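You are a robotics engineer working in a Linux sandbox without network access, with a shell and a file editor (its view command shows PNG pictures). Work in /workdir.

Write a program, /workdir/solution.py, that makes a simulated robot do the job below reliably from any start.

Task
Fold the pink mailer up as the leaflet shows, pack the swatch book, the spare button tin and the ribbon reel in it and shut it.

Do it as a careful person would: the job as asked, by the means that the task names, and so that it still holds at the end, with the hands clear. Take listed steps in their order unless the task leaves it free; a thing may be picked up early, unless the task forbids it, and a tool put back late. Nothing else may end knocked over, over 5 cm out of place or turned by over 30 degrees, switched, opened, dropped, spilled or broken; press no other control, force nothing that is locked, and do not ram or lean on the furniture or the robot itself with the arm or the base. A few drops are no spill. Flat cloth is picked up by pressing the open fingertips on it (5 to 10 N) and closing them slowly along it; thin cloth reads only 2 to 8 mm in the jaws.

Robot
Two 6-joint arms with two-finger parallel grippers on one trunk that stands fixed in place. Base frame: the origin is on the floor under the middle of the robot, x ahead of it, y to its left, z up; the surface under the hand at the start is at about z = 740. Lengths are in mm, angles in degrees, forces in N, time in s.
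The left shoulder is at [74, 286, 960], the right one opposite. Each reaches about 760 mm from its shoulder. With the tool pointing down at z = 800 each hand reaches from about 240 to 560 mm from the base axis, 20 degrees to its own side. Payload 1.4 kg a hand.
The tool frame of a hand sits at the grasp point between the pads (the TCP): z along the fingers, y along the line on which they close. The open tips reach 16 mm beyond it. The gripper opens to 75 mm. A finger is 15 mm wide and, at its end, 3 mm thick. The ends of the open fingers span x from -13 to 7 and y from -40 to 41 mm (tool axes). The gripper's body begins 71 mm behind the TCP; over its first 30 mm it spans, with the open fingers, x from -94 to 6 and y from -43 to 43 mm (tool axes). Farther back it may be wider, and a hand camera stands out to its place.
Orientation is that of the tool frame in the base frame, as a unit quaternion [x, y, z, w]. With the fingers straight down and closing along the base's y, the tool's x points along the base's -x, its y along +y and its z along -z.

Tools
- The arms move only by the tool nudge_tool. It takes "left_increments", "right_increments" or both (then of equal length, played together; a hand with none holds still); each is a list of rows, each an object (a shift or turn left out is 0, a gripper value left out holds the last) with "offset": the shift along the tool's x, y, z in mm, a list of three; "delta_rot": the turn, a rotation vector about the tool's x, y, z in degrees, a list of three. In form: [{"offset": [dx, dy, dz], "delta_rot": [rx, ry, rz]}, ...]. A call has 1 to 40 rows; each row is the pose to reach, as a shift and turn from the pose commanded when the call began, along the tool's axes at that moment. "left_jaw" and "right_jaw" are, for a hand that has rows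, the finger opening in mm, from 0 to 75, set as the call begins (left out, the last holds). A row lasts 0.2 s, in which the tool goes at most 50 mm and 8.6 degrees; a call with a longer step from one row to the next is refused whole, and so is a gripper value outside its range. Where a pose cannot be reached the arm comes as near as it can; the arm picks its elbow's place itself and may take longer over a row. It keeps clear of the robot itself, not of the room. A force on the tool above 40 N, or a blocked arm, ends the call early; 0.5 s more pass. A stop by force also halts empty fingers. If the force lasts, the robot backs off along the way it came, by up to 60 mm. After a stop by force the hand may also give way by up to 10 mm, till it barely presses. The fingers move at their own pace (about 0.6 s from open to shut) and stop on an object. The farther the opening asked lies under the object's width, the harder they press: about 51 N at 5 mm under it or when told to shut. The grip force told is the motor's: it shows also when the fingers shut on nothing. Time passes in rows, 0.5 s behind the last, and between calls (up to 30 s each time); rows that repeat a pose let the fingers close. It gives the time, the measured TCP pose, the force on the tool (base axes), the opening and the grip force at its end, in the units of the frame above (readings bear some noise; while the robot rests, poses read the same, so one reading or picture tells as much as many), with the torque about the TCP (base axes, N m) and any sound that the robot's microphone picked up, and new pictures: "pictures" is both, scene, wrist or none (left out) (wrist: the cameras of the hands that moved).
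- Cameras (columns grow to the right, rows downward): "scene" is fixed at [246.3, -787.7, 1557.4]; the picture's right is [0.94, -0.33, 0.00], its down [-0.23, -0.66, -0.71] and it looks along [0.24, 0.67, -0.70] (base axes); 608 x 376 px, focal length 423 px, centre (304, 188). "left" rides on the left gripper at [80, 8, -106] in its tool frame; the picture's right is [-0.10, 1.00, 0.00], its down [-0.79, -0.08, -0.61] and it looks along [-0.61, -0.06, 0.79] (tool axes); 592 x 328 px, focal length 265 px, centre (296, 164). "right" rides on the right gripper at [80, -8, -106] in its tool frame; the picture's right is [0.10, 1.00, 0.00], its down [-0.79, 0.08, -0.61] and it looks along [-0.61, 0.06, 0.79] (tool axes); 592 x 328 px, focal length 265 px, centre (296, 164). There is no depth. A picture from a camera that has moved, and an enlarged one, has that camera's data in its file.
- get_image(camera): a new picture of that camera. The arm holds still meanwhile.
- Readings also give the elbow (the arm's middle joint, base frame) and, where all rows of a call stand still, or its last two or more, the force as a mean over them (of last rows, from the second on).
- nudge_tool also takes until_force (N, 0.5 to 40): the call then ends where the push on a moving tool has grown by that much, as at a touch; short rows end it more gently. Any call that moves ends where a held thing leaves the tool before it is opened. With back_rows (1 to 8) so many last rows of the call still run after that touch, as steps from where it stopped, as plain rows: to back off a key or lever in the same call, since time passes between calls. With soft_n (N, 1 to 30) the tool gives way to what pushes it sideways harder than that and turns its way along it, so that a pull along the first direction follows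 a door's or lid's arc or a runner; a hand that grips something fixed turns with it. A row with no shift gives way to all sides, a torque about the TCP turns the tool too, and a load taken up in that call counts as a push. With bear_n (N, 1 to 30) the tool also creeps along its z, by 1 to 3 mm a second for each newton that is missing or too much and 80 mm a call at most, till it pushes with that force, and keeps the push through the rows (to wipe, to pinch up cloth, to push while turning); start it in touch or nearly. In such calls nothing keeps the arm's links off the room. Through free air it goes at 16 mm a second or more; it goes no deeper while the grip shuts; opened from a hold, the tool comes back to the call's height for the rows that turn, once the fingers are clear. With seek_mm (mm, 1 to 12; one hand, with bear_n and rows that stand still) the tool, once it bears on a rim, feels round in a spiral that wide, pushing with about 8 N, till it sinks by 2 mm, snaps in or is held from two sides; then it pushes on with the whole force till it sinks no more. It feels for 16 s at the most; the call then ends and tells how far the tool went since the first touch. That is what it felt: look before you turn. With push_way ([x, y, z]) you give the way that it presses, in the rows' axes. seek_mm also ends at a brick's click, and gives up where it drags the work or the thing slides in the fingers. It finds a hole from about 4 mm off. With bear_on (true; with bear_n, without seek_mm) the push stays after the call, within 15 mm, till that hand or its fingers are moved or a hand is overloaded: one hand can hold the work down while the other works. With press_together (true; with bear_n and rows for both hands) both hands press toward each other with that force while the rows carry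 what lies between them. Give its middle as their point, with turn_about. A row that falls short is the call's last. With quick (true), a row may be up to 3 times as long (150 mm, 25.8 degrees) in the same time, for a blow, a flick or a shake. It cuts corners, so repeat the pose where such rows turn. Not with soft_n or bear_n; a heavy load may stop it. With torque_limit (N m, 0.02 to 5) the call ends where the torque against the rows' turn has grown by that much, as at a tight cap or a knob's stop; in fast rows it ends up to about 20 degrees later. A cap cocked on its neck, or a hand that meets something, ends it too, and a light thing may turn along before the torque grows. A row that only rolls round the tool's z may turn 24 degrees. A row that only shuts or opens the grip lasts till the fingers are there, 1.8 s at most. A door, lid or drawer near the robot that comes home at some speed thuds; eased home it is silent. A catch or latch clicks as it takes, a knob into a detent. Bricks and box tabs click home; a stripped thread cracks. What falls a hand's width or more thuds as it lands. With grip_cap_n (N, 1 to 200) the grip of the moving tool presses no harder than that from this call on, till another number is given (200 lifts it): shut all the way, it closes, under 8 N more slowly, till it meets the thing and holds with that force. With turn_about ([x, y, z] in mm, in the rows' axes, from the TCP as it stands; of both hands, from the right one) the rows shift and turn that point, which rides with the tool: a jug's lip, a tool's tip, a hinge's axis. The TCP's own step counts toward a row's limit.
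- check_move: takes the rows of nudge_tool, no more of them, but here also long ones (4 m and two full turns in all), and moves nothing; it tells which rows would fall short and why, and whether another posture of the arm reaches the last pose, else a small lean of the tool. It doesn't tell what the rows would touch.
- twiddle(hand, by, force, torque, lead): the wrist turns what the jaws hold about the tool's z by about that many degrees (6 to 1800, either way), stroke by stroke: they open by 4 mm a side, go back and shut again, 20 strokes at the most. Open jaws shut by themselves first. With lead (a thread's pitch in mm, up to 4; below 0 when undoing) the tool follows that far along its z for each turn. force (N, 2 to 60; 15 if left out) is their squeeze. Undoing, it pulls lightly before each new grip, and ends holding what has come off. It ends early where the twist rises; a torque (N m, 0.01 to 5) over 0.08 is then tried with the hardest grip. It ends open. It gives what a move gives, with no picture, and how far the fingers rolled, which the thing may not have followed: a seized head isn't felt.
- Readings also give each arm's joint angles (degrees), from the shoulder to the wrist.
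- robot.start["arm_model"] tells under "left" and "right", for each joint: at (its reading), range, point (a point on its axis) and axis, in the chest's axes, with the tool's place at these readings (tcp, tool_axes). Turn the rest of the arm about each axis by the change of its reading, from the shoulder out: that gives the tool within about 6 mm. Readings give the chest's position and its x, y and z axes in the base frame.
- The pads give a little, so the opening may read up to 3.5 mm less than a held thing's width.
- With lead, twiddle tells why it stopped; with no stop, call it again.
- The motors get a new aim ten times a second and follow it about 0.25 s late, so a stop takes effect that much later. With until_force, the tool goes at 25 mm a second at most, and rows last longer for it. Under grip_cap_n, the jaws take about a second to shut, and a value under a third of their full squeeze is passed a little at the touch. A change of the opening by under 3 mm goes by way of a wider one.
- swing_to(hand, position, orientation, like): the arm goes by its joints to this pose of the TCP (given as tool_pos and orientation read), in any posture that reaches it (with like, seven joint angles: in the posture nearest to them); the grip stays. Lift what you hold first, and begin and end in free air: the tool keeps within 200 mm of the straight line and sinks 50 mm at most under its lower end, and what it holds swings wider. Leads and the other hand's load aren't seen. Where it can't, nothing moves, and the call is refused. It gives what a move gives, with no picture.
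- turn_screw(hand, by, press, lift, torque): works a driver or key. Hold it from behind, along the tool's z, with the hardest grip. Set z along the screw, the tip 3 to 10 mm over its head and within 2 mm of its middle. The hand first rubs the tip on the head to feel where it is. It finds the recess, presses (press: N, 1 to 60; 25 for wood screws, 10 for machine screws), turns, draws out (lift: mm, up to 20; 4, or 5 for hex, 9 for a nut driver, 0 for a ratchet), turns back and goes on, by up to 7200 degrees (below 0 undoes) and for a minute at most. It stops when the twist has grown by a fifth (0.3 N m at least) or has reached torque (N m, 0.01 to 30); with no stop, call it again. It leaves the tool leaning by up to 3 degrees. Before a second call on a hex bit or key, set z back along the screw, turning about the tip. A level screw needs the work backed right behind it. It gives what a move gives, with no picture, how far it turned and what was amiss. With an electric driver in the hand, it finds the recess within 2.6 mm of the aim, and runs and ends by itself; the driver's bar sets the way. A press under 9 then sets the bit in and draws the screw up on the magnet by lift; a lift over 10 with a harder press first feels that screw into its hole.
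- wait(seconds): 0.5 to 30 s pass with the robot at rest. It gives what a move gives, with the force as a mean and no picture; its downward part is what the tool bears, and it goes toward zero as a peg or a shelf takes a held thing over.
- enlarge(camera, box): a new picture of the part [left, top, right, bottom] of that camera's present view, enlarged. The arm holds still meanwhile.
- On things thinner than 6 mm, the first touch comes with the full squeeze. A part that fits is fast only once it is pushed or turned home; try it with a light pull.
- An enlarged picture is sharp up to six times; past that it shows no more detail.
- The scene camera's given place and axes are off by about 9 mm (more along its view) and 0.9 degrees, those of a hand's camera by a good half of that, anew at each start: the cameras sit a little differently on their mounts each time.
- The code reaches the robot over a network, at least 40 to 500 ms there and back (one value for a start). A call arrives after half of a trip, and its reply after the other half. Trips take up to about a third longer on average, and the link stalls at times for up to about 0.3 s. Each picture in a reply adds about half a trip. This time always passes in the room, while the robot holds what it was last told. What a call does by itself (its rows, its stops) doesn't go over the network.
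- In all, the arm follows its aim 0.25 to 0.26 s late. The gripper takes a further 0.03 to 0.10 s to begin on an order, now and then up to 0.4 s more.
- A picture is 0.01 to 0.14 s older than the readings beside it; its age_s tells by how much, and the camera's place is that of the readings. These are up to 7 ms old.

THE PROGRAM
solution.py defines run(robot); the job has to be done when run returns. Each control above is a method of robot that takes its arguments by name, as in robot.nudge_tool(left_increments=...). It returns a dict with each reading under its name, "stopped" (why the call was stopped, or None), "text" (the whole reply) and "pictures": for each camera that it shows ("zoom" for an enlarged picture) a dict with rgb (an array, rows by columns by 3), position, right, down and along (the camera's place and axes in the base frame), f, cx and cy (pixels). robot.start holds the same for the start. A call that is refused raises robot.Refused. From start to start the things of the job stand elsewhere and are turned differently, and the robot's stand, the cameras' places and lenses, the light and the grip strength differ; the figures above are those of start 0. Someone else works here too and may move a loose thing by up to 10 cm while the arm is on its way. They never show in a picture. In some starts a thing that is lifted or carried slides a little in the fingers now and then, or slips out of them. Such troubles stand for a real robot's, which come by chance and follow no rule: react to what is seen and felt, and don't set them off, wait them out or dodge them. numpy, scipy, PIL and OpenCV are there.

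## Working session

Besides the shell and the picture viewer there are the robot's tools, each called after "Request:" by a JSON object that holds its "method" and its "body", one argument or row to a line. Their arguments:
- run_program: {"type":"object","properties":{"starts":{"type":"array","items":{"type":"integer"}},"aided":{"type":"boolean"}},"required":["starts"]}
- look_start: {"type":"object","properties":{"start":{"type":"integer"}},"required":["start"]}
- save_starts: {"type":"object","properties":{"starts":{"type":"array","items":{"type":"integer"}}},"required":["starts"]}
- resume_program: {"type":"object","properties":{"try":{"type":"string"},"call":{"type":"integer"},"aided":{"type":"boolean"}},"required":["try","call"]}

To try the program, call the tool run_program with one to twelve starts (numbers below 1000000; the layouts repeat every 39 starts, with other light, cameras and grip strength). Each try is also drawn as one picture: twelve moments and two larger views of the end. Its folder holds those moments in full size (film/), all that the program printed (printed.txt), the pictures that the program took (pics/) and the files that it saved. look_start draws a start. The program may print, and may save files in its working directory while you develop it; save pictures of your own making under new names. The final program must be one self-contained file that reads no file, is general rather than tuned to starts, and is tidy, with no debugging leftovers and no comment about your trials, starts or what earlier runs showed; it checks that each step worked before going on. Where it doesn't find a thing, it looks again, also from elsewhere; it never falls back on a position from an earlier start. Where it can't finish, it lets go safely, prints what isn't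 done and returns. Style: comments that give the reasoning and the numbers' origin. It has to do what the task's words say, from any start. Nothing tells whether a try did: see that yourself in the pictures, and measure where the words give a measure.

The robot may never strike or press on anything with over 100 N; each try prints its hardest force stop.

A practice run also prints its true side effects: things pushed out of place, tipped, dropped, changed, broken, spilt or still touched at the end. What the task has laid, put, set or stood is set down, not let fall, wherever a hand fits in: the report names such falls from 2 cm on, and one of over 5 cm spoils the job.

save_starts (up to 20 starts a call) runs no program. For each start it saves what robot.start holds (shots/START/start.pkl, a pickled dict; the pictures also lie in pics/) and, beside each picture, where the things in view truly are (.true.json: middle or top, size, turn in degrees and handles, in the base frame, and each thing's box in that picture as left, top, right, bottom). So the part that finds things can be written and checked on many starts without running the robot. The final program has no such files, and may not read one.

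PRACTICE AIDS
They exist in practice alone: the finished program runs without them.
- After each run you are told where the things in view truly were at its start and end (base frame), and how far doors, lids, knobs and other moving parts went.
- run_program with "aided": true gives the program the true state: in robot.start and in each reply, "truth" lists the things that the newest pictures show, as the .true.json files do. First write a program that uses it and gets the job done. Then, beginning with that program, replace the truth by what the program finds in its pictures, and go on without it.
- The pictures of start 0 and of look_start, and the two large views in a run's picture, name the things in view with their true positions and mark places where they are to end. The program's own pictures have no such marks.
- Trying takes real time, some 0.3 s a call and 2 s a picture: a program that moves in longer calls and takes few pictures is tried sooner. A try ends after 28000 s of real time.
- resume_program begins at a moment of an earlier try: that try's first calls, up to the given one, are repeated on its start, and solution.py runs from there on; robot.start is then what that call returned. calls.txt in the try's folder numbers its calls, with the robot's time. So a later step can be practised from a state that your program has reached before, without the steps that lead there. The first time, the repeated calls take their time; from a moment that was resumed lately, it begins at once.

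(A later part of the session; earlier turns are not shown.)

```bash
cd /workdir; ls; wc -l src/*.py dev/*.py; cat solution.py; cat dev/build.py
```

```text
bak
dev
pics
runs
shots
solution.py
src
start0
    85 src/a_geom.py
   191 src/b_arm.py
   151 src/c_motion.py
    62 src/d_blank.py
   254 src/e1_vision.py
   193 src/e2_calibrate.py
   128 src/e3_things.py
    87 src/e4_look.py
   577 src/f_ops.py
   252 src/g_items.py
   172 src/h_push.py
    45 src/i_job.py
     4 dev/build.py
    16 dev/cal1.py
    36 dev/cal2.py
  2197 dev/core.py
    57 dev/dry.py
     6 dev/ed.py
    11 dev/err.py
   108 dev/exp.py
    45 dev/expcal.py
  2171 dev/final.py
    13 dev/fric.py
    21 dev/geom.py
     7 dev/gn.py
    20 dev/harness.py
    10 dev/layouts.py
    94 dev/lib0.py
     9 dev/lk.py
    14 dev/lt.py
    69 dev/model0.py
    18 dev/mont.py
    15 dev/over.py
    10 dev/pk.py
    55 dev/plan.py
    16 dev/rect.py
    12 dev/rect2.py
    17 dev/sheet.py
    30 dev/show.py
    19 dev/t1.py
    18 dev/t10.py
    18 dev/t11.py
    14 dev/t12.py
    17 dev/t13.py
    21 dev/t14.py
    33 dev/t15.py
    24 dev/t16.py
    23 dev/t2.py
    29 dev/t3.py
    10 dev/t4.py
    19 dev/t5.py
    13 dev/t6.py
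    25 dev/t7.py
    15 dev/t8.py
    19 dev/t9.py
    27 dev/tipfit.py
    16 dev/tips.py
    22 dev/tmpl.py
    10 dev/truebox.py
     6 dev/tx.py
    88 dev/viz.py
  7764 total
import sys,time
sys.path.insert(0,'/workdir/dev')
from exp import *
def go(B):
    B.work()
run=main(go,None)
import glob,re
s=''.join(open(f).read() for f in sorted(glob.glob('/workdir/src/*.py')))
open('/workdir/dev/core.py','w').write(s)
open('/workdir/dev/final.py','w').write(''.join(l for l in s.splitlines(True) if not re.match(r'\s*self\.(see|ckpt)\(',l) and '# DEV' not in l))
```

```bash
cd /workdir; cat src/f_ops.py
```

```text
# ---------------------------------------------------------------- handling the card

# The creases are stiff and springy: one that was bent to A degrees comes back to about 0.55 (A - 8), so a panel has
# to go to 170 to stay upright. They also hold more than the light blank weighs, so one hand keeps the mailer down
# while the other folds. The arms give by 5 to 8 mm a newton sideways; each push is therefore stated with its force.
# A "nose" is the shut fingers pushing on a panel's outer face. Yaws and leans are those that keep the gripper's
# body and its camera off the card, the robot's stand and the other hand.

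FLIP_Y = np.diag([1., -1, 1, 1])
FLIP_X = np.diag([-1., 1, 1, 1])
BACK_STOP = 83.5                            # once the side walls are locked, the back ears stop the back wall here
SHUTTING_PLACE = (360, -40, -50)            # turned so, the upright lid is within the left hand's reach


class Place:
    """A frame in which hand poses and forces are written. It may be mirrored, for the other side or hand."""

    def __init__(self, frame):
        self.frame = frame
        self.flip = FLIP_Y if np.linalg.det(frame) < 0 else np.eye(4)

    def __call__(self, tip, yaw=0, lean=(0, 0), finger=(0, 0)):
        """As hand_pose, but at yaw 0 the camera is on the -y side."""
        return self.frame @ hand_pose(tip, yaw + 90, lean, finger) @ self.flip

    def turned(self, tip, axes, finger):
        """The same with the hand's turn from upright given as a matrix."""
        axes = axes @ rot([0, 0, 90]) @ DOWN
        return self.frame @ pose(axes, np.asarray(tip, float) - axes @ [*finger, TIP]) @ self.flip

    def force(self, *force):
        return self.frame[:3, :3] @ np.array(force, float)

    def tip(self, arm):
        return apply(inverse(self.frame), arm.tip)


def point_on(name, angles, out, along, off):
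    """A point `out` from a panel's hinge, at `along` on it, and `off` the card to the inside."""
    panel = PANELS[name]
    flat = panel.pivot + out * np.cross(EZ, panel.axis) + along * np.abs(panel.axis) + off * EZ
    return apply(panel_frames(angles)[name], flat)


def normal_of(name, angles):
    return panel_frames(angles)[name][:3, 2]


class Holder(Watcher):
    """The ways to keep the mailer down, and to check a fold."""

    def side(self, arm):
        """The mailer's frame, mirrored for the left hand so that +x is always the hand's own side."""
        return Place(self.box @ (FLIP_X if arm is self.left else np.eye(4)))

    def hold(self, arm, spot, lean, force):
        """Press the mailer's floor to the table with the shut fingers."""
        at = Place(self.box)
        self.move(arm, at((*spot, 10), -90, lean), jaw=0)
        arm.anchor, arm.weight = at((*spot, 1.5), -90, lean), force
        self.press(arm)

    def press(self, arm):
        self.move(arm, arm.anchor, push=(0, 0, -arm.weight), step=7)

    def let_up(self, arm, height=20):
        """Take the push off before moving on, or the fingers would drag the card along."""
        arm.anchor = None
        self.move(arm, shifted(arm.target, 8 * EZ), step=10)
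        self.move(arm, shifted(arm.target, (height - 8) * EZ))

    def pinch(self, arm):
        """Shut the fingers and tell whether there is card between them."""
        self.grip(arm, 0)
        return 1 < arm.opening < 2 * CARD

    def handle(self, arm, up=0):
        """The upright front wall serves as a handle. Both hands fit on it at once if they lean apart."""
        return self.side(arm)((48, -HALF_Y, 50 + up), 90, (33, 0))

    def beside_handle(self, arm):
        return self.side(arm)((130, -70, 130), 70, (35, 0))

    def take_handle(self, arm):
        for _ in range(3):
            self.move(arm, self.handle(arm, 45), jaw=45)
            self.move(arm, self.handle(arm), step=10)
            if self.pinch(arm):
                arm.anchor, arm.weight, self.angles["front"] = self.handle(arm), 12, 90
                return
            self.grip(arm, 45)
            self.move(arm, self.handle(arm, 45), self.beside_handle(arm))
            self.look(arm, "front")
            self.move(arm, self.beside_handle(arm))
        raise Trouble(f"the {arm.name} hand found no front wall to hold")

    def drop_handle(self, arm):
        self.move(arm, arm.anchor, step=7)
        arm.anchor = None
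        self.grip(arm, 45)
        self.move(arm, self.handle(arm, 45), self.beside_handle(arm))

    def swap_hold(self, arm):
        """This hand takes the handle over, and the other one is free to fold."""
        self.move(arm, self.side(arm)((110, -70, 130), 90, (33, 0)))
        self.take_handle(arm)
        self.drop_handle(self.other(arm))
        self.press(arm)
        self.look(self.other(arm))

    def slide(self, arm, *places):
        """Slide the mailer by its handle through these places (x, y, yaw), and hold it down at the last."""
        for place in places:
            self.box = box_pose(*place)
            self.move(arm, self.handle(arm, 1), step=15, turn=4)
        arm.anchor = self.handle(arm)
        self.press(arm)
        self.look(self.other(arm))

    def attempt(self, fold, arm):
        """A fold may catch on the card. Then the hand backs off, and the other one takes its hold up again."""
        try:
            fold(arm)
        except Stopped:
            self.back_off(arm)
            if self.other(arm).anchor is not None:
                self.press(self.other(arm))

    def insist(self, fold, arm, hinge, usual, needed, far=220):
        """Fold and look until the panel springs back little farther than is usual, or at least stays as needed."""
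        for _ in range(3):
            self.attempt(fold, arm)
            self.angles[hinge] = usual
            self.look(arm, hinge, far=far)
            if self.angles[hinge] >= (usual + needed) / 2:
                return
        if self.angles[hinge] < needed:
            raise Trouble(f"the mailer's {hinge} panel does not stay folded")


# ---------------------------------------------------------------- the leaflet's second picture: back and front wall

class WallFolder(Holder):
    def scoop(self, arm, at):
        """Work the outer finger under a flat flap. `at` has its origin on the edge, x pointing away from the card.

        No fingertip slips under card that lies flat. But an upright pad that is pressed on the cut edge takes the
        edge up by friction; the finger then turns about its corner till it lies under the flap.
        """
        def hand(x, z, axes):
            return at.turned((x, 0, z), axes, (-6.5, -35))

        # The first lift only loosens the tuck flap's crease, which holds the most when it is new.
        upright = rot([0, 6, 0])
        self.move(arm, hand(8, 20, upright), jaw=70)
        self.move(arm, hand(6, -1, upright), step=5, push=at.force(0, 0, -1.5))
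        self.move(arm, (hand(-1, -1, upright), at.force(-3, 0, -1)), (hand(-1, 18, upright), at.force(-3, 0, 0.7)),
                  (hand(-1, 1, upright), at.force(-3, 0, 0)), step=3.5)
        corner = rot([0, 5, 0]) @ rot([-1, 0, 0]) @ rot([0, 0, 4])
        self.move(arm, hand(4, 2, upright), (hand(4, -1, corner), at.force(0, 0, -1.5)), step=5)
        self.move(arm, hand(-1, -1, corner), step=4, push=at.force(-4, 0, -1))
        spun = rot([18, 0, 0]) @ corner
        turned = rot([0, 0, -14]) @ spun
        laid = rot([0, 37, 0]) @ turned
        self.move(arm, *(hand(-1, 14, axes) for axes in (corner, spun, turned, laid)), step=4, turn=4,
                  push=at.force(-4, 0, 0.7))
        self.move(arm, hand(-17, 14, laid), step=5, push=at.force(-1, 0, 0.5))

    def raise_back(self, left):
        """Back wall, lid and tuck flap go up as one: the long lever bends the crease that is farthest away."""
        at, edge = Place(self.box), Place(self.box @ pose(rot([0, 0, 90]), (-20, 305.6, 0)) @ FLIP_Y)
        self.swing(left, edge.turned((8, 0, 80), rot([0, 6, 0]), (-6.5, -35)))
        self.scoop(left, edge)
        self.see((0, 150, 30), 300)

        def arc(angle, out=228):
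            return at(point_on("back", {"back": angle}, out, -20, -1.5), -90,
                      (np.interp(angle, [5, 30], [-10, -25]), np.interp(angle, [5, 30], [42, 30])), (0, 35))

        self.move(left, *((arc(angle), 1.2 * at.force(*normal_of("back", {"back": angle})))
                          for angle in range(10, 131, 10)), step=14)
        self.see((0, 50, 100), 300)
        self.move(left, *(arc(angle) for angle in range(120, 59, -10)), arc(50, 240), arc(48, 290), step=20)

    def crease_back(self, left):
        """The nose slides down from the tuck flap to the back wall itself and presses that well past upright."""
        at, first = Place(self.box), min(self.angles["back"] - 5, 60)

        def nose(angle, out, lean, force=0):
            angles = {"back": angle}
            sideways = np.interp(out, [80, 220, 275], [-12, -30, -40])
            return (at(point_on("back", angles, out, 0, -4), -90, (sideways, lean)),
                    force * at.force(*normal_of("back", angles)))

        self.move(left, nose(first, 275, 38), jaw=0)
        self.move(left, nose(first, 215, 42), nose(70, 205, 42), nose(85, 160, 42, 0.4), nose(95, 110, 38, 1),
                  nose(110, 70, 30, 2), nose(125, 60, 22, 3), nose(137, 60, 15, 3), step=12)
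        # From 138 degrees on the ears lie on the side flaps and have to bend too, which takes about 10 N.
        last = nose(147, 60, 15, 8)
        self.move(left, last, step=4)
        self.press_on(left, last[0], 14)
        self.see((0, 0, 60), 300)
        self.move(left, nose(125, 62, 22), nose(100, 70, 35), nose(70, 85, 52), nose(45, 130, 52), step=12)

    def fold_back(self):
        """The right hand holds the floor, lying low enough for the lid to pass over it."""
        left, right = self.left, self.right
        self.swing(right, Place(self.box)((0, -25, 70), -90, (0, -55)))
        self.hold(right, (0, -25), (0, -55), 15)
        self.insist(self.raise_back, left, "back", 57, 25, 300)
        self.let_up(right, 12)
        self.hold(right, (0, -50), (0, -55), 14)
        self.insist(self.crease_back, left, "back", 84, 68, 300)
        self.let_up(right)

    def on_lid(self, angle, out=225):
        return Place(self.box)(point_on("back", {"back": angle}, out, -20, 4), -90, (-30, 5))

    def raise_front(self, right):
        """Drawing the lid back tips the whole blank up by 20 degrees, so that the front wall can be pinched."""
        left, first = self.left, self.angles.get("front", 0) + 10

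        def hand(angle, tilt=0, out=50):
            frame = turn_about(PANELS["back"].pivot, (-tilt, 0, 0))
            tip = point_on("front", {"front": angle}, out, 22 + (50 - out) / 2, 0)
            axes = rot([90 - angle - tilt, 0, 0]) @ rot([0, -25, 0]) @ rot([0, 0, -90])
            return Place(self.box).turned(apply(frame, tip), axes, (0, 0))

        self.move(right, Place(self.box)((15, -150, 60), -90, (0, -50)))
        self.move(left, self.on_lid(68, 285), self.on_lid(100, 285), self.on_lid(100), jaw=0)
        self.move(left, *(self.on_lid(angle) for angle in (90, 80, 70, 60, 52, 46)), step=14)
        self.angles["back"] = 68            # a crease has friction: drawn back, the wall stays this much lower
        self.move(right, hand(first, 20, 95), jaw=75)
        self.move(right, hand(first, 20), step=12)
        held = self.pinch(right)
        self.see((0, 0, 60), 300)
        self.move(left, self.on_lid(60), self.on_lid(70, 285))
        if not held:
            self.move(right, hand(first, 20, 100))
            return
        # The pinch turns the wall while the table holds the floor. On the way the blank is drawn to where the
        # right hand reaches the next poses best.
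        self.move(right, hand(25, 10), hand(45, 1), step=8, turn=4)
        self.box = box_pose(*self.first + [-5, -16, 3])
        self.move(right, hand(60, 1), step=10)
        self.move(right, *(hand(angle) for angle in range(75, 106, 15)), turn=5, push=(0, 0, -3))
        self.see((0, 0, 60), 300)
        self.move(right, *(hand(angle) for angle in (90, 70, 52)))
        self.grip(right, 30)
        self.move(right, hand(52, 0, 100))

    def crease_front(self, right):
        at = Place(self.box)

        def nose(angle, force=0, out=56):
            angles = {"front": angle}
            return (at(point_on("front", angles, out, -30, -4), -90, (0, -50)),
                    force * at.force(*normal_of("front", angles)))

        self.move(right, nose(28, 0, 105), jaw=0)
        self.move(right, nose(28), nose(45), nose(60, 1), nose(80, 2), nose(95, 3), nose(110, 3), nose(125, 3),
                  nose(137, 3), step=8)
        self.move(right, nose(158, 13, 54), step=4)     # the ears hold the wall up at about 148
        self.see((0, -50, 30))
        self.move(right, nose(125), nose(100), nose(70, 0, 70), nose(55, 0, 110), step=12)

    def fold_front(self):
        left, right = self.left, self.right
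        # From the usual distance the camera would see the half raised wall edge on.
        self.insist(self.raise_front, right, "front", 50, 34, 110)
        self.move(right, self.lookout(right, self.box[:3, 3], 300))
        self.move(left, self.on_lid(95, 280), Place(self.box)((-55, 20, 110), -90, (-10, 0)))
        self.hold(left, (-55, 30), (-10, 0), 18)
        self.insist(self.crease_front, right, "front", 85, 70)

    def bring_round(self):
        """Turn the mailer to face the robot, so that each hand has one side of it."""
        self.park(self.right)
        self.let_up(self.left, 90)
        self.take_handle(self.left)
        self.slide(self.left, *self.detour)


# ---------------------------------------------------------------- third to fifth picture: ears and side walls

# The poses are written for the right side ("R"); side() mirrors them for the left hand.

class SideFolder(WallFolder):
    def fold_back_ear(self, arm):
        """Two strokes, since the wrist cannot turn far enough for one: halfway from behind, the rest from the side."""
        at = self.side(arm)

        def nose(angle, force=0, out=34):
            angles = {"back": 87, "back ear R": angle}
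            return (at(point_on("back ear R", angles, out, 76, -4), -22, (46, np.interp(angle, [0, 80], [-15, -25]))),
                    force * at.force(*normal_of("back ear R", angles)))

        def shove(angle, force=0, out=41):
            angles = {"back": np.interp(angle, [60, 175], [80, 58]), "back ear R": angle}   # the wall gives way too
            return (at(point_on("back ear R", angles, out, 84, -5), 90, (46, -22)),
                    force * at.force(*normal_of("back ear R", angles)))

        self.move(arm, at((190, 40, 90), -22, (46, -15)), at((170, 88, 24), -22, (46, -15)), jaw=0)
        self.move(arm, at((125, 90, 20), -22, (46, -15)), step=12)
        self.move(arm, nose(0, 1), *(nose(angle, 2.5) for angle in (20, 40, 60, 80, 95)), step=7)
        self.move(arm, nose(70), nose(45), at((175, 40, 50), -22, (46, -20)), at((200, 0, 70), 35, (46, -20)), step=14)
        self.move(arm, at((175, 45, 50), 90, (46, -22)), shove(25, 0, 48), step=14)
        self.move(arm, shove(50), shove(70, 1), *(shove(angle, 2.2) for angle in (90, 110, 130, 150)), shove(175, 2.5),
                  step=7)
        self.see((90, 0, 30), 150)
        self.move(arm, *(shove(angle) for angle in (150, 120, 90, 60)), at((165, 10, 60), 90, (40, -10)), step=12)

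    def fold_front_ear(self, arm):
        """Creasing the front wall has bent this ear outward by up to 40 degrees, so the nose starts behind that."""
        at = self.side(arm)

        def nose(angle, force=0, out=38):
            angles = {"front": 90, "front ear R": angle}
            return (at(point_on("front ear R", angles, out, -98.5, -4), 95, (32, 12)),
                    force * at.force(*normal_of("front ear R", angles)))

        self.move(arm, at((175, -60, 70), 95, (32, 12)), at((155, -108, 50), 95, (32, 12)), nose(-50, 0, 45), jaw=0)
        self.move(arm, nose(-25), nose(0, 1), *(nose(angle, 2) for angle in range(20, 161, 20)), step=7)
        self.see((90, 0, 30), 150)
        self.move(arm, *(nose(angle) for angle in (130, 100, 60)), at((160, -30, 90), 95, (32, 12)), step=12)

    def fold_ears(self, arm):
        # The side wall takes an ear along if that stands at 68 degrees or more.
        self.insist(self.fold_back_ear, arm, "back ear " + arm.end, 91, 68)
        self.insist(self.fold_front_ear, arm, "front ear " + arm.end, 91, 68)

    def draw_lid(self, arm):
        """Push the leaning back wall upright again. Else its ear stands in the way of the inner wall's tabs."""
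        at = self.side(arm)

        def hook(angle, x, force=0):
            angles = {"back": angle}
            return (at(point_on("back", angles, 135, x, -4), -60, (50, -5)),
                    force * at.force(*normal_of("back", angles)))

        self.move(arm, at((185, -20, 100), 0, (40, 0)), hook(80, 175), hook(57, 170), hook(57, 125), jaw=0)
        self.move(arm, hook(75, 125), hook(95, 125, 0.5), step=12)
        self.move(arm, hook(78, 125), hook(76, 175), step=8)

    def under_flap(self, arm, outer, top, out, lean, jaw=0, force=0):
        """A fingertip on the side flap's lower face, `out` beyond the outer wall, when its hinges stand so."""
        at, angles = self.side(arm), {"outer R": outer, "top R": top}
        return (at(point_on("top R", angles, out, -22, -2), 0, (lean, -18), (0, jaw / 2 + 2)),
                force * at.force(*normal_of("top R", angles)))

    def start_side(self, arm):
        """The other hand lifts the mailer so that the nose gets under the side flap, which is then bent up a little."""
        at, other = self.side(arm), self.other(arm)
        self.move(arm, at((230, -20, 80), 0, (50, 0)), at((275, -28, 12), 0, (52, -8)), jaw=0)
        self.move(other, other.anchor, shifted(other.anchor, 32 * EZ), step=8)
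        self.move(arm, at((226, -28, 8), 0, (52, -8)), step=10)
        self.move(other, other.anchor, step=8)
        self.press(other)
        self.move(arm, *(self.under_flap(arm, angle, 0, 58, 50, 0, 1.3) for angle in (15, 30, 45, 55)), step=10)
        self.see((90, 0, 30), 200)
        self.move(arm, *(self.under_flap(arm, angle, 0, out, 50) for angle, out in ((35, 58), (20, 62), (15, 105))),
                  step=14)
        self.move(arm, at((270, -35, 130), 0, (45, 0)))

    def roll_side(self, arm):
        """Raise the flap against the ears and push it over their tops, without letting it spring back."""
        at = self.side(arm)

        def nose(*values):
            return self.under_flap(arm, *values)

        self.move(arm, at((270, -35, 130), 0, (45, 0)), nose(12, 0, 105, 50), nose(12, 0, 58, 50), jaw=0)
        self.move(arm, *(nose(angle, 0, 58, 50, 0, 1) for angle in (30, 45, 60)), step=10)
        # The jaws open: one finger goes on pushing the flap, and the other comes down outside the outer wall.
        self.move(arm, nose(60, 0, 58, 45, 68, 1), jaw=68, step=12)
        self.move(arm, nose(75, 0, 56, 40, 68, 1), nose(90, 5, 54, 35, 68, 1.5), step=10)
        self.move(arm, nose(90, 25, 52, 28, 68, 3), nose(90, 50, 50, 18, 68, 3), step=8)
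        self.move(arm, nose(90, 75, 46, 6, 68, 3), nose(90, 95, 45, 0, 68, 3), step=8)
        self.see((90, 0, 30), 200)
        self.move(arm, self.astride(arm, 113, 62, 68, 3), step=6)
        if at.tip(arm)[2] < HEIGHT - 4:     # else the outer finger stands on the wall
            self.roll_down(arm)
        self.grip(arm, max(24, arm.opening))
        self.move(arm, self.astride(arm, 102, 105, arm.jaw))

    def astride(self, arm, x, z, jaw, down=0, outward=0):
        """The open fingers astride a side wall, the outer one at x."""
        at = self.side(arm)
        return at((x, -22, z), 0, (0, -18), (0, -jaw / 2)), at.force(outward, 0, -down)

    def roll_down(self, arm):
        """The jaws close as they sink, so the inner finger follows the inner wall's arc down to the floor.

        The three layers are 9 mm thick. Squeezed so, the tabs still stand on the floor beside their slots; they
        drop in when the inner finger alone pushes the wall outward and rubs it down.
        """
        self.move(arm, self.astride(arm, 99, 56, 68, 3), step=6)
        for jaw, z in ((56, 43), (46, 31), (37, 24)):
            self.move(arm, self.astride(arm, 95, z, jaw, 2), jaw=jaw, step=6)
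        for z, force in ((19, 3), (16, 4.5), (22, 3), (16, 6)):
            self.move(arm, self.astride(arm, 95, z, 28, 1), jaw=28, step=6)
            for jaw in (18, 9):
                self.move(arm, self.astride(arm, 95, z, jaw), jaw=jaw, rest=2)
            self.see((90, 0, 30), 200)
            if self.clicks < 2:
                self.move(arm, self.astride(arm, 95, z, 9, 0, force), step=6)
                self.move(arm, self.astride(arm, 99, z, 13, 0, force), self.astride(arm, 99, z - 6, 13, 2 * force, force),
                          jaw=13, step=3, rest=1)
                self.see((90, 0, 30), 200)
                self.move(arm, arm.pose, step=6)
            if self.clicks >= 2:
                return

    def fold_side(self, arm):
        outer, top, inner = (f"{name} {arm.end}" for name in ("outer", "top", "inner"))
        self.insist(self.start_side, arm, outer, 20, 12)
        if not self.locked:                 # the first locked wall keeps the back wall upright from then on
            self.insist(self.draw_lid, arm, "back", 84, 75)
        self.ckpt("drawn" + arm.end)
        self.clicks = 0
        for _ in range(2):
            if self.clicks < 2:
                self.attempt(self.roll_side, arm)
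        self.locked.add(arm.end)
        self.angles.update({outer: 90, top: 81, inner: 99, "back": BACK_STOP,
                            "back ear " + arm.end: 90, "front ear " + arm.end: 90})
        # A click between two calls goes unheard. But only its tabs keep the wall upright once it is let go.
        self.look(arm, *[outer] * (self.clicks < 2))
        if self.angles[outer] < 80:
            raise Trouble(f"the tabs of the {arm.name} wall did not lock")
        self.angles[outer] = 90

    def fold_sides(self):
        left, right = self.left, self.right
        self.fold_ears(right)
        self.swap_hold(right)
        self.ckpt("swap1")
        self.fold_ears(left)
        self.fold_side(left)
        self.swap_hold(left)
        self.ckpt("swap2")
        self.fold_side(right)
        self.drop_handle(left)
        self.look(left)
        for arm in (left, right):
            self.park(arm)


# ---------------------------------------------------------------- sixth and seventh picture: the lid

class LidFolder(SideFolder):
    def fold_wing(self, arm):
        """The wing is pressed flat to the lid, so that it stays square and finds its way in between the side walls."""
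        at = self.side(arm)

        def nose(angle, force=0, out=54):
            angles = {"back": BACK_STOP, "lid": np.interp(angle, [0, 20, 60, 100], [0, 10, 4, 0]), "wing R": angle}
            lean = np.interp(angle, [0, 70, 172], [55, 52, 36]), np.interp(angle, [0, 70, 172], [0, -22, -48])
            return (at(point_on("wing R", angles, out, 190, -4), 45, lean),
                    force * at.force(*normal_of("wing R", angles)))

        self.move(arm, at((185, 20, 135), 45, (55, 0)), at((175, 90, 132), 45, (55, 0)), nose(-15), jaw=0)
        self.move(arm, nose(0, 1), nose(20, 3), nose(40, 3), step=7)
        self.move(arm, *(nose(angle, 2) for angle in range(60, 161, 20)), nose(175, 2.5), step=8)
        self.see((60, 50, 100), 200)
        self.move(arm, *(nose(angle) for angle in (150, 120, 90, 65)), at((160, 0, 140), 45, (52, -22)), step=12)

    def fold_tuck(self, arm):
        """The tuck flap is pinched and turned only to about 100 degrees: its spring is what will hold the lid shut."""
        at = self.side(arm)

        def hand(angle, out=30, force=0):
            angles = {"back": BACK_STOP, "tuck": angle}
            axes = rot([angle + BACK_STOP - 90, 0, 0]) @ rot([0, 35, 0]) @ rot([0, 0, 90])
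            return (at.turned(point_on("tuck", angles, out, 25 + (out - 30) * 0.7, 0), axes, (0, 0)),
                    at.force(0, force, 0))

        angle, beside = self.angles.get("tuck", 0), at((170, 30, 245), 90, (40, 0))
        self.move(arm, beside, hand(angle, 78), jaw=45)
        self.move(arm, hand(angle), step=10)
        if self.pinch(arm):
            self.move(arm, *(hand(turn, 30, 2 if turn < 50 else 1.3) for turn in (20, 40, 60, 80, 96) if turn > angle),
                      turn=4)
            self.see((0, 50, 150), 200)
            angle = 50
            self.move(arm, hand(75), hand(angle))
        self.grip(arm, 30)
        self.move(arm, hand(angle, 90), beside)

    def fold_flaps(self):
        left, right = self.left, self.right
        self.move(left, self.beside_handle(left))
        self.take_handle(left)
        self.press(left)
        self.look(right)
        self.insist(self.fold_wing, right, "wing R", 93, 81)
        self.swap_hold(right)
        self.insist(self.fold_wing, left, "wing L", 93, 81)
        self.slide(right, SHUTTING_PLACE)
        self.ckpt("wings")
        self.insist(self.fold_tuck, left, "tuck", 48, 30)
        self.drop_handle(right)
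        self.look(left)

    def lid_rise(self):
        """By how many degrees the lid stands above level."""
        return 180 - self.angles["back"] - self.angles.get("lid", 0)

    def lower_lid(self, arm):
        """The open fingers straddle the tuck flap's crease: one lowers the lid, the other keeps the flap bent in.

        The flap's end clears the front wall only if it is bent by 107 degrees or more when the lid passes 35.
        Meanwhile the other hand holds the mailer down on the top of its side wall.
        """
        at, other = self.side(arm), self.other(arm)
        self.move(other, self.side(other)((100, -10, 110), 0, (28, -15)), jaw=0)
        self.move(other, self.side(other)((90.5, -5, 82), 0, (28, -15)))
        other.anchor, other.weight = self.side(other)((90.5, -5, 74.6), 0, (28, -15)), 12
        self.press(other)

        def fork(rise, up=0, along=0, across=0, lean=None):
            back = np.interp(rise, [75, 180 - BACK_STOP], [91, BACK_STOP])
            angles = {"back": back, "lid": 180 - back - rise}
            axes = rot([82 - rise if lean is None else lean, 0, 0]) @ rot([0, 20, 0])
            tip = point_on("lid", angles, 85, 0, -1.4) + up * axes[:, 2]
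            return (at.turned(tip, axes @ rot([0, 0, 90]), (0, -22)),
                    at.force(*panel_frames(angles)["lid"][:3, :3] @ [0, -along, across]))

        first = min(self.lid_rise(), 180 - BACK_STOP)
        self.move(arm, at((150, 60, 270), 90, (30, 0)), fork(first, 95), jaw=44)
        self.move(arm, fork(first, 75))
        self.move(arm, fork(first, 45), fork(first - 4.5, 15, 2.5), fork(first - 11.5, 0, 3.3), step=7)
        self.see((0, 0, 120), 200)
        self.move(arm, *(fork(rise, 0, 3, 2.5) for rise in (75, 65) if rise < first - 11.5),
                  *(fork(rise, 0, 2.5, 1.5) for rise in (55, 45, 38) if rise < first - 11.5), turn=3)
        self.see((0, 0, 120), 200)
        self.move(arm, *(fork(rise, 0, 2.5, 1.5) for rise in (32, 27)), turn=2)
        # The flap is in. The hand rights itself, so that its outer finger stays above the front wall.
        self.move(arm, fork(23, 0, 1, 2, 42), fork(17, 0, 0, 2.5, 28), fork(8, 0, 0, 3, 20), step=5, turn=3)
        self.see((0, 0, 120), 200)
        self.move(arm, fork(11, 0, 0, 0, 20), fork(11, 50, 0, 0, 20), step=10)

    def press_lid(self, arm):
        """Press the lid home. The tuck flap has pushed the front wall out a little; the other hand sets that upright."""
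        at, other = self.side(arm), self.other(arm)

        def nose(y, z=60):
            return self.side(other)((55, y, z), 80, (33, -18))

        self.move(arm, at((55, -30, 140), 90, (30, 0)), jaw=0)
        self.move(arm, at((40, -35, 95), 90, (30, 0)), step=10)
        arm.anchor, arm.weight = at((40, -35, HEIGHT), 90, (30, 0)), 12
        self.press(arm)
        self.see((0, 0, 120), 200)
        self.move(other, self.beside_handle(other), nose(-95, 100), nose(-85), jaw=0)
        self.move(other, nose(-HALF_Y - 4), step=5, push=at.force(0, 3, 0), rest=1)
        self.see((0, 0, 120), 200)
        self.move(other, nose(-80), step=8)
        self.move(other, nose(-95, 100), self.beside_handle(other))

    def shut(self):
        left, right = self.left, self.right
        for _ in range(5):
            pressing = self.lid_rise() < 32             # the tuck flap is inside the front wall
            self.attempt(self.press_lid if pressing else self.lower_lid, left)
            self.angles.update(back=91, lid=91 if pressing else 80, tuck=88 if pressing else 96)
            for arm in (left, right):
                if arm.anchor is not None:
                    self.let_up(arm, 70)
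            self.park(right)
            self.look(left, "lid")
            if pressing and self.lid_rise() < 6:        # the pictures tell a shut lid's angle to about 4 degrees
                self.park(left)
                return
        raise Trouble("the lid does not stay shut")
```

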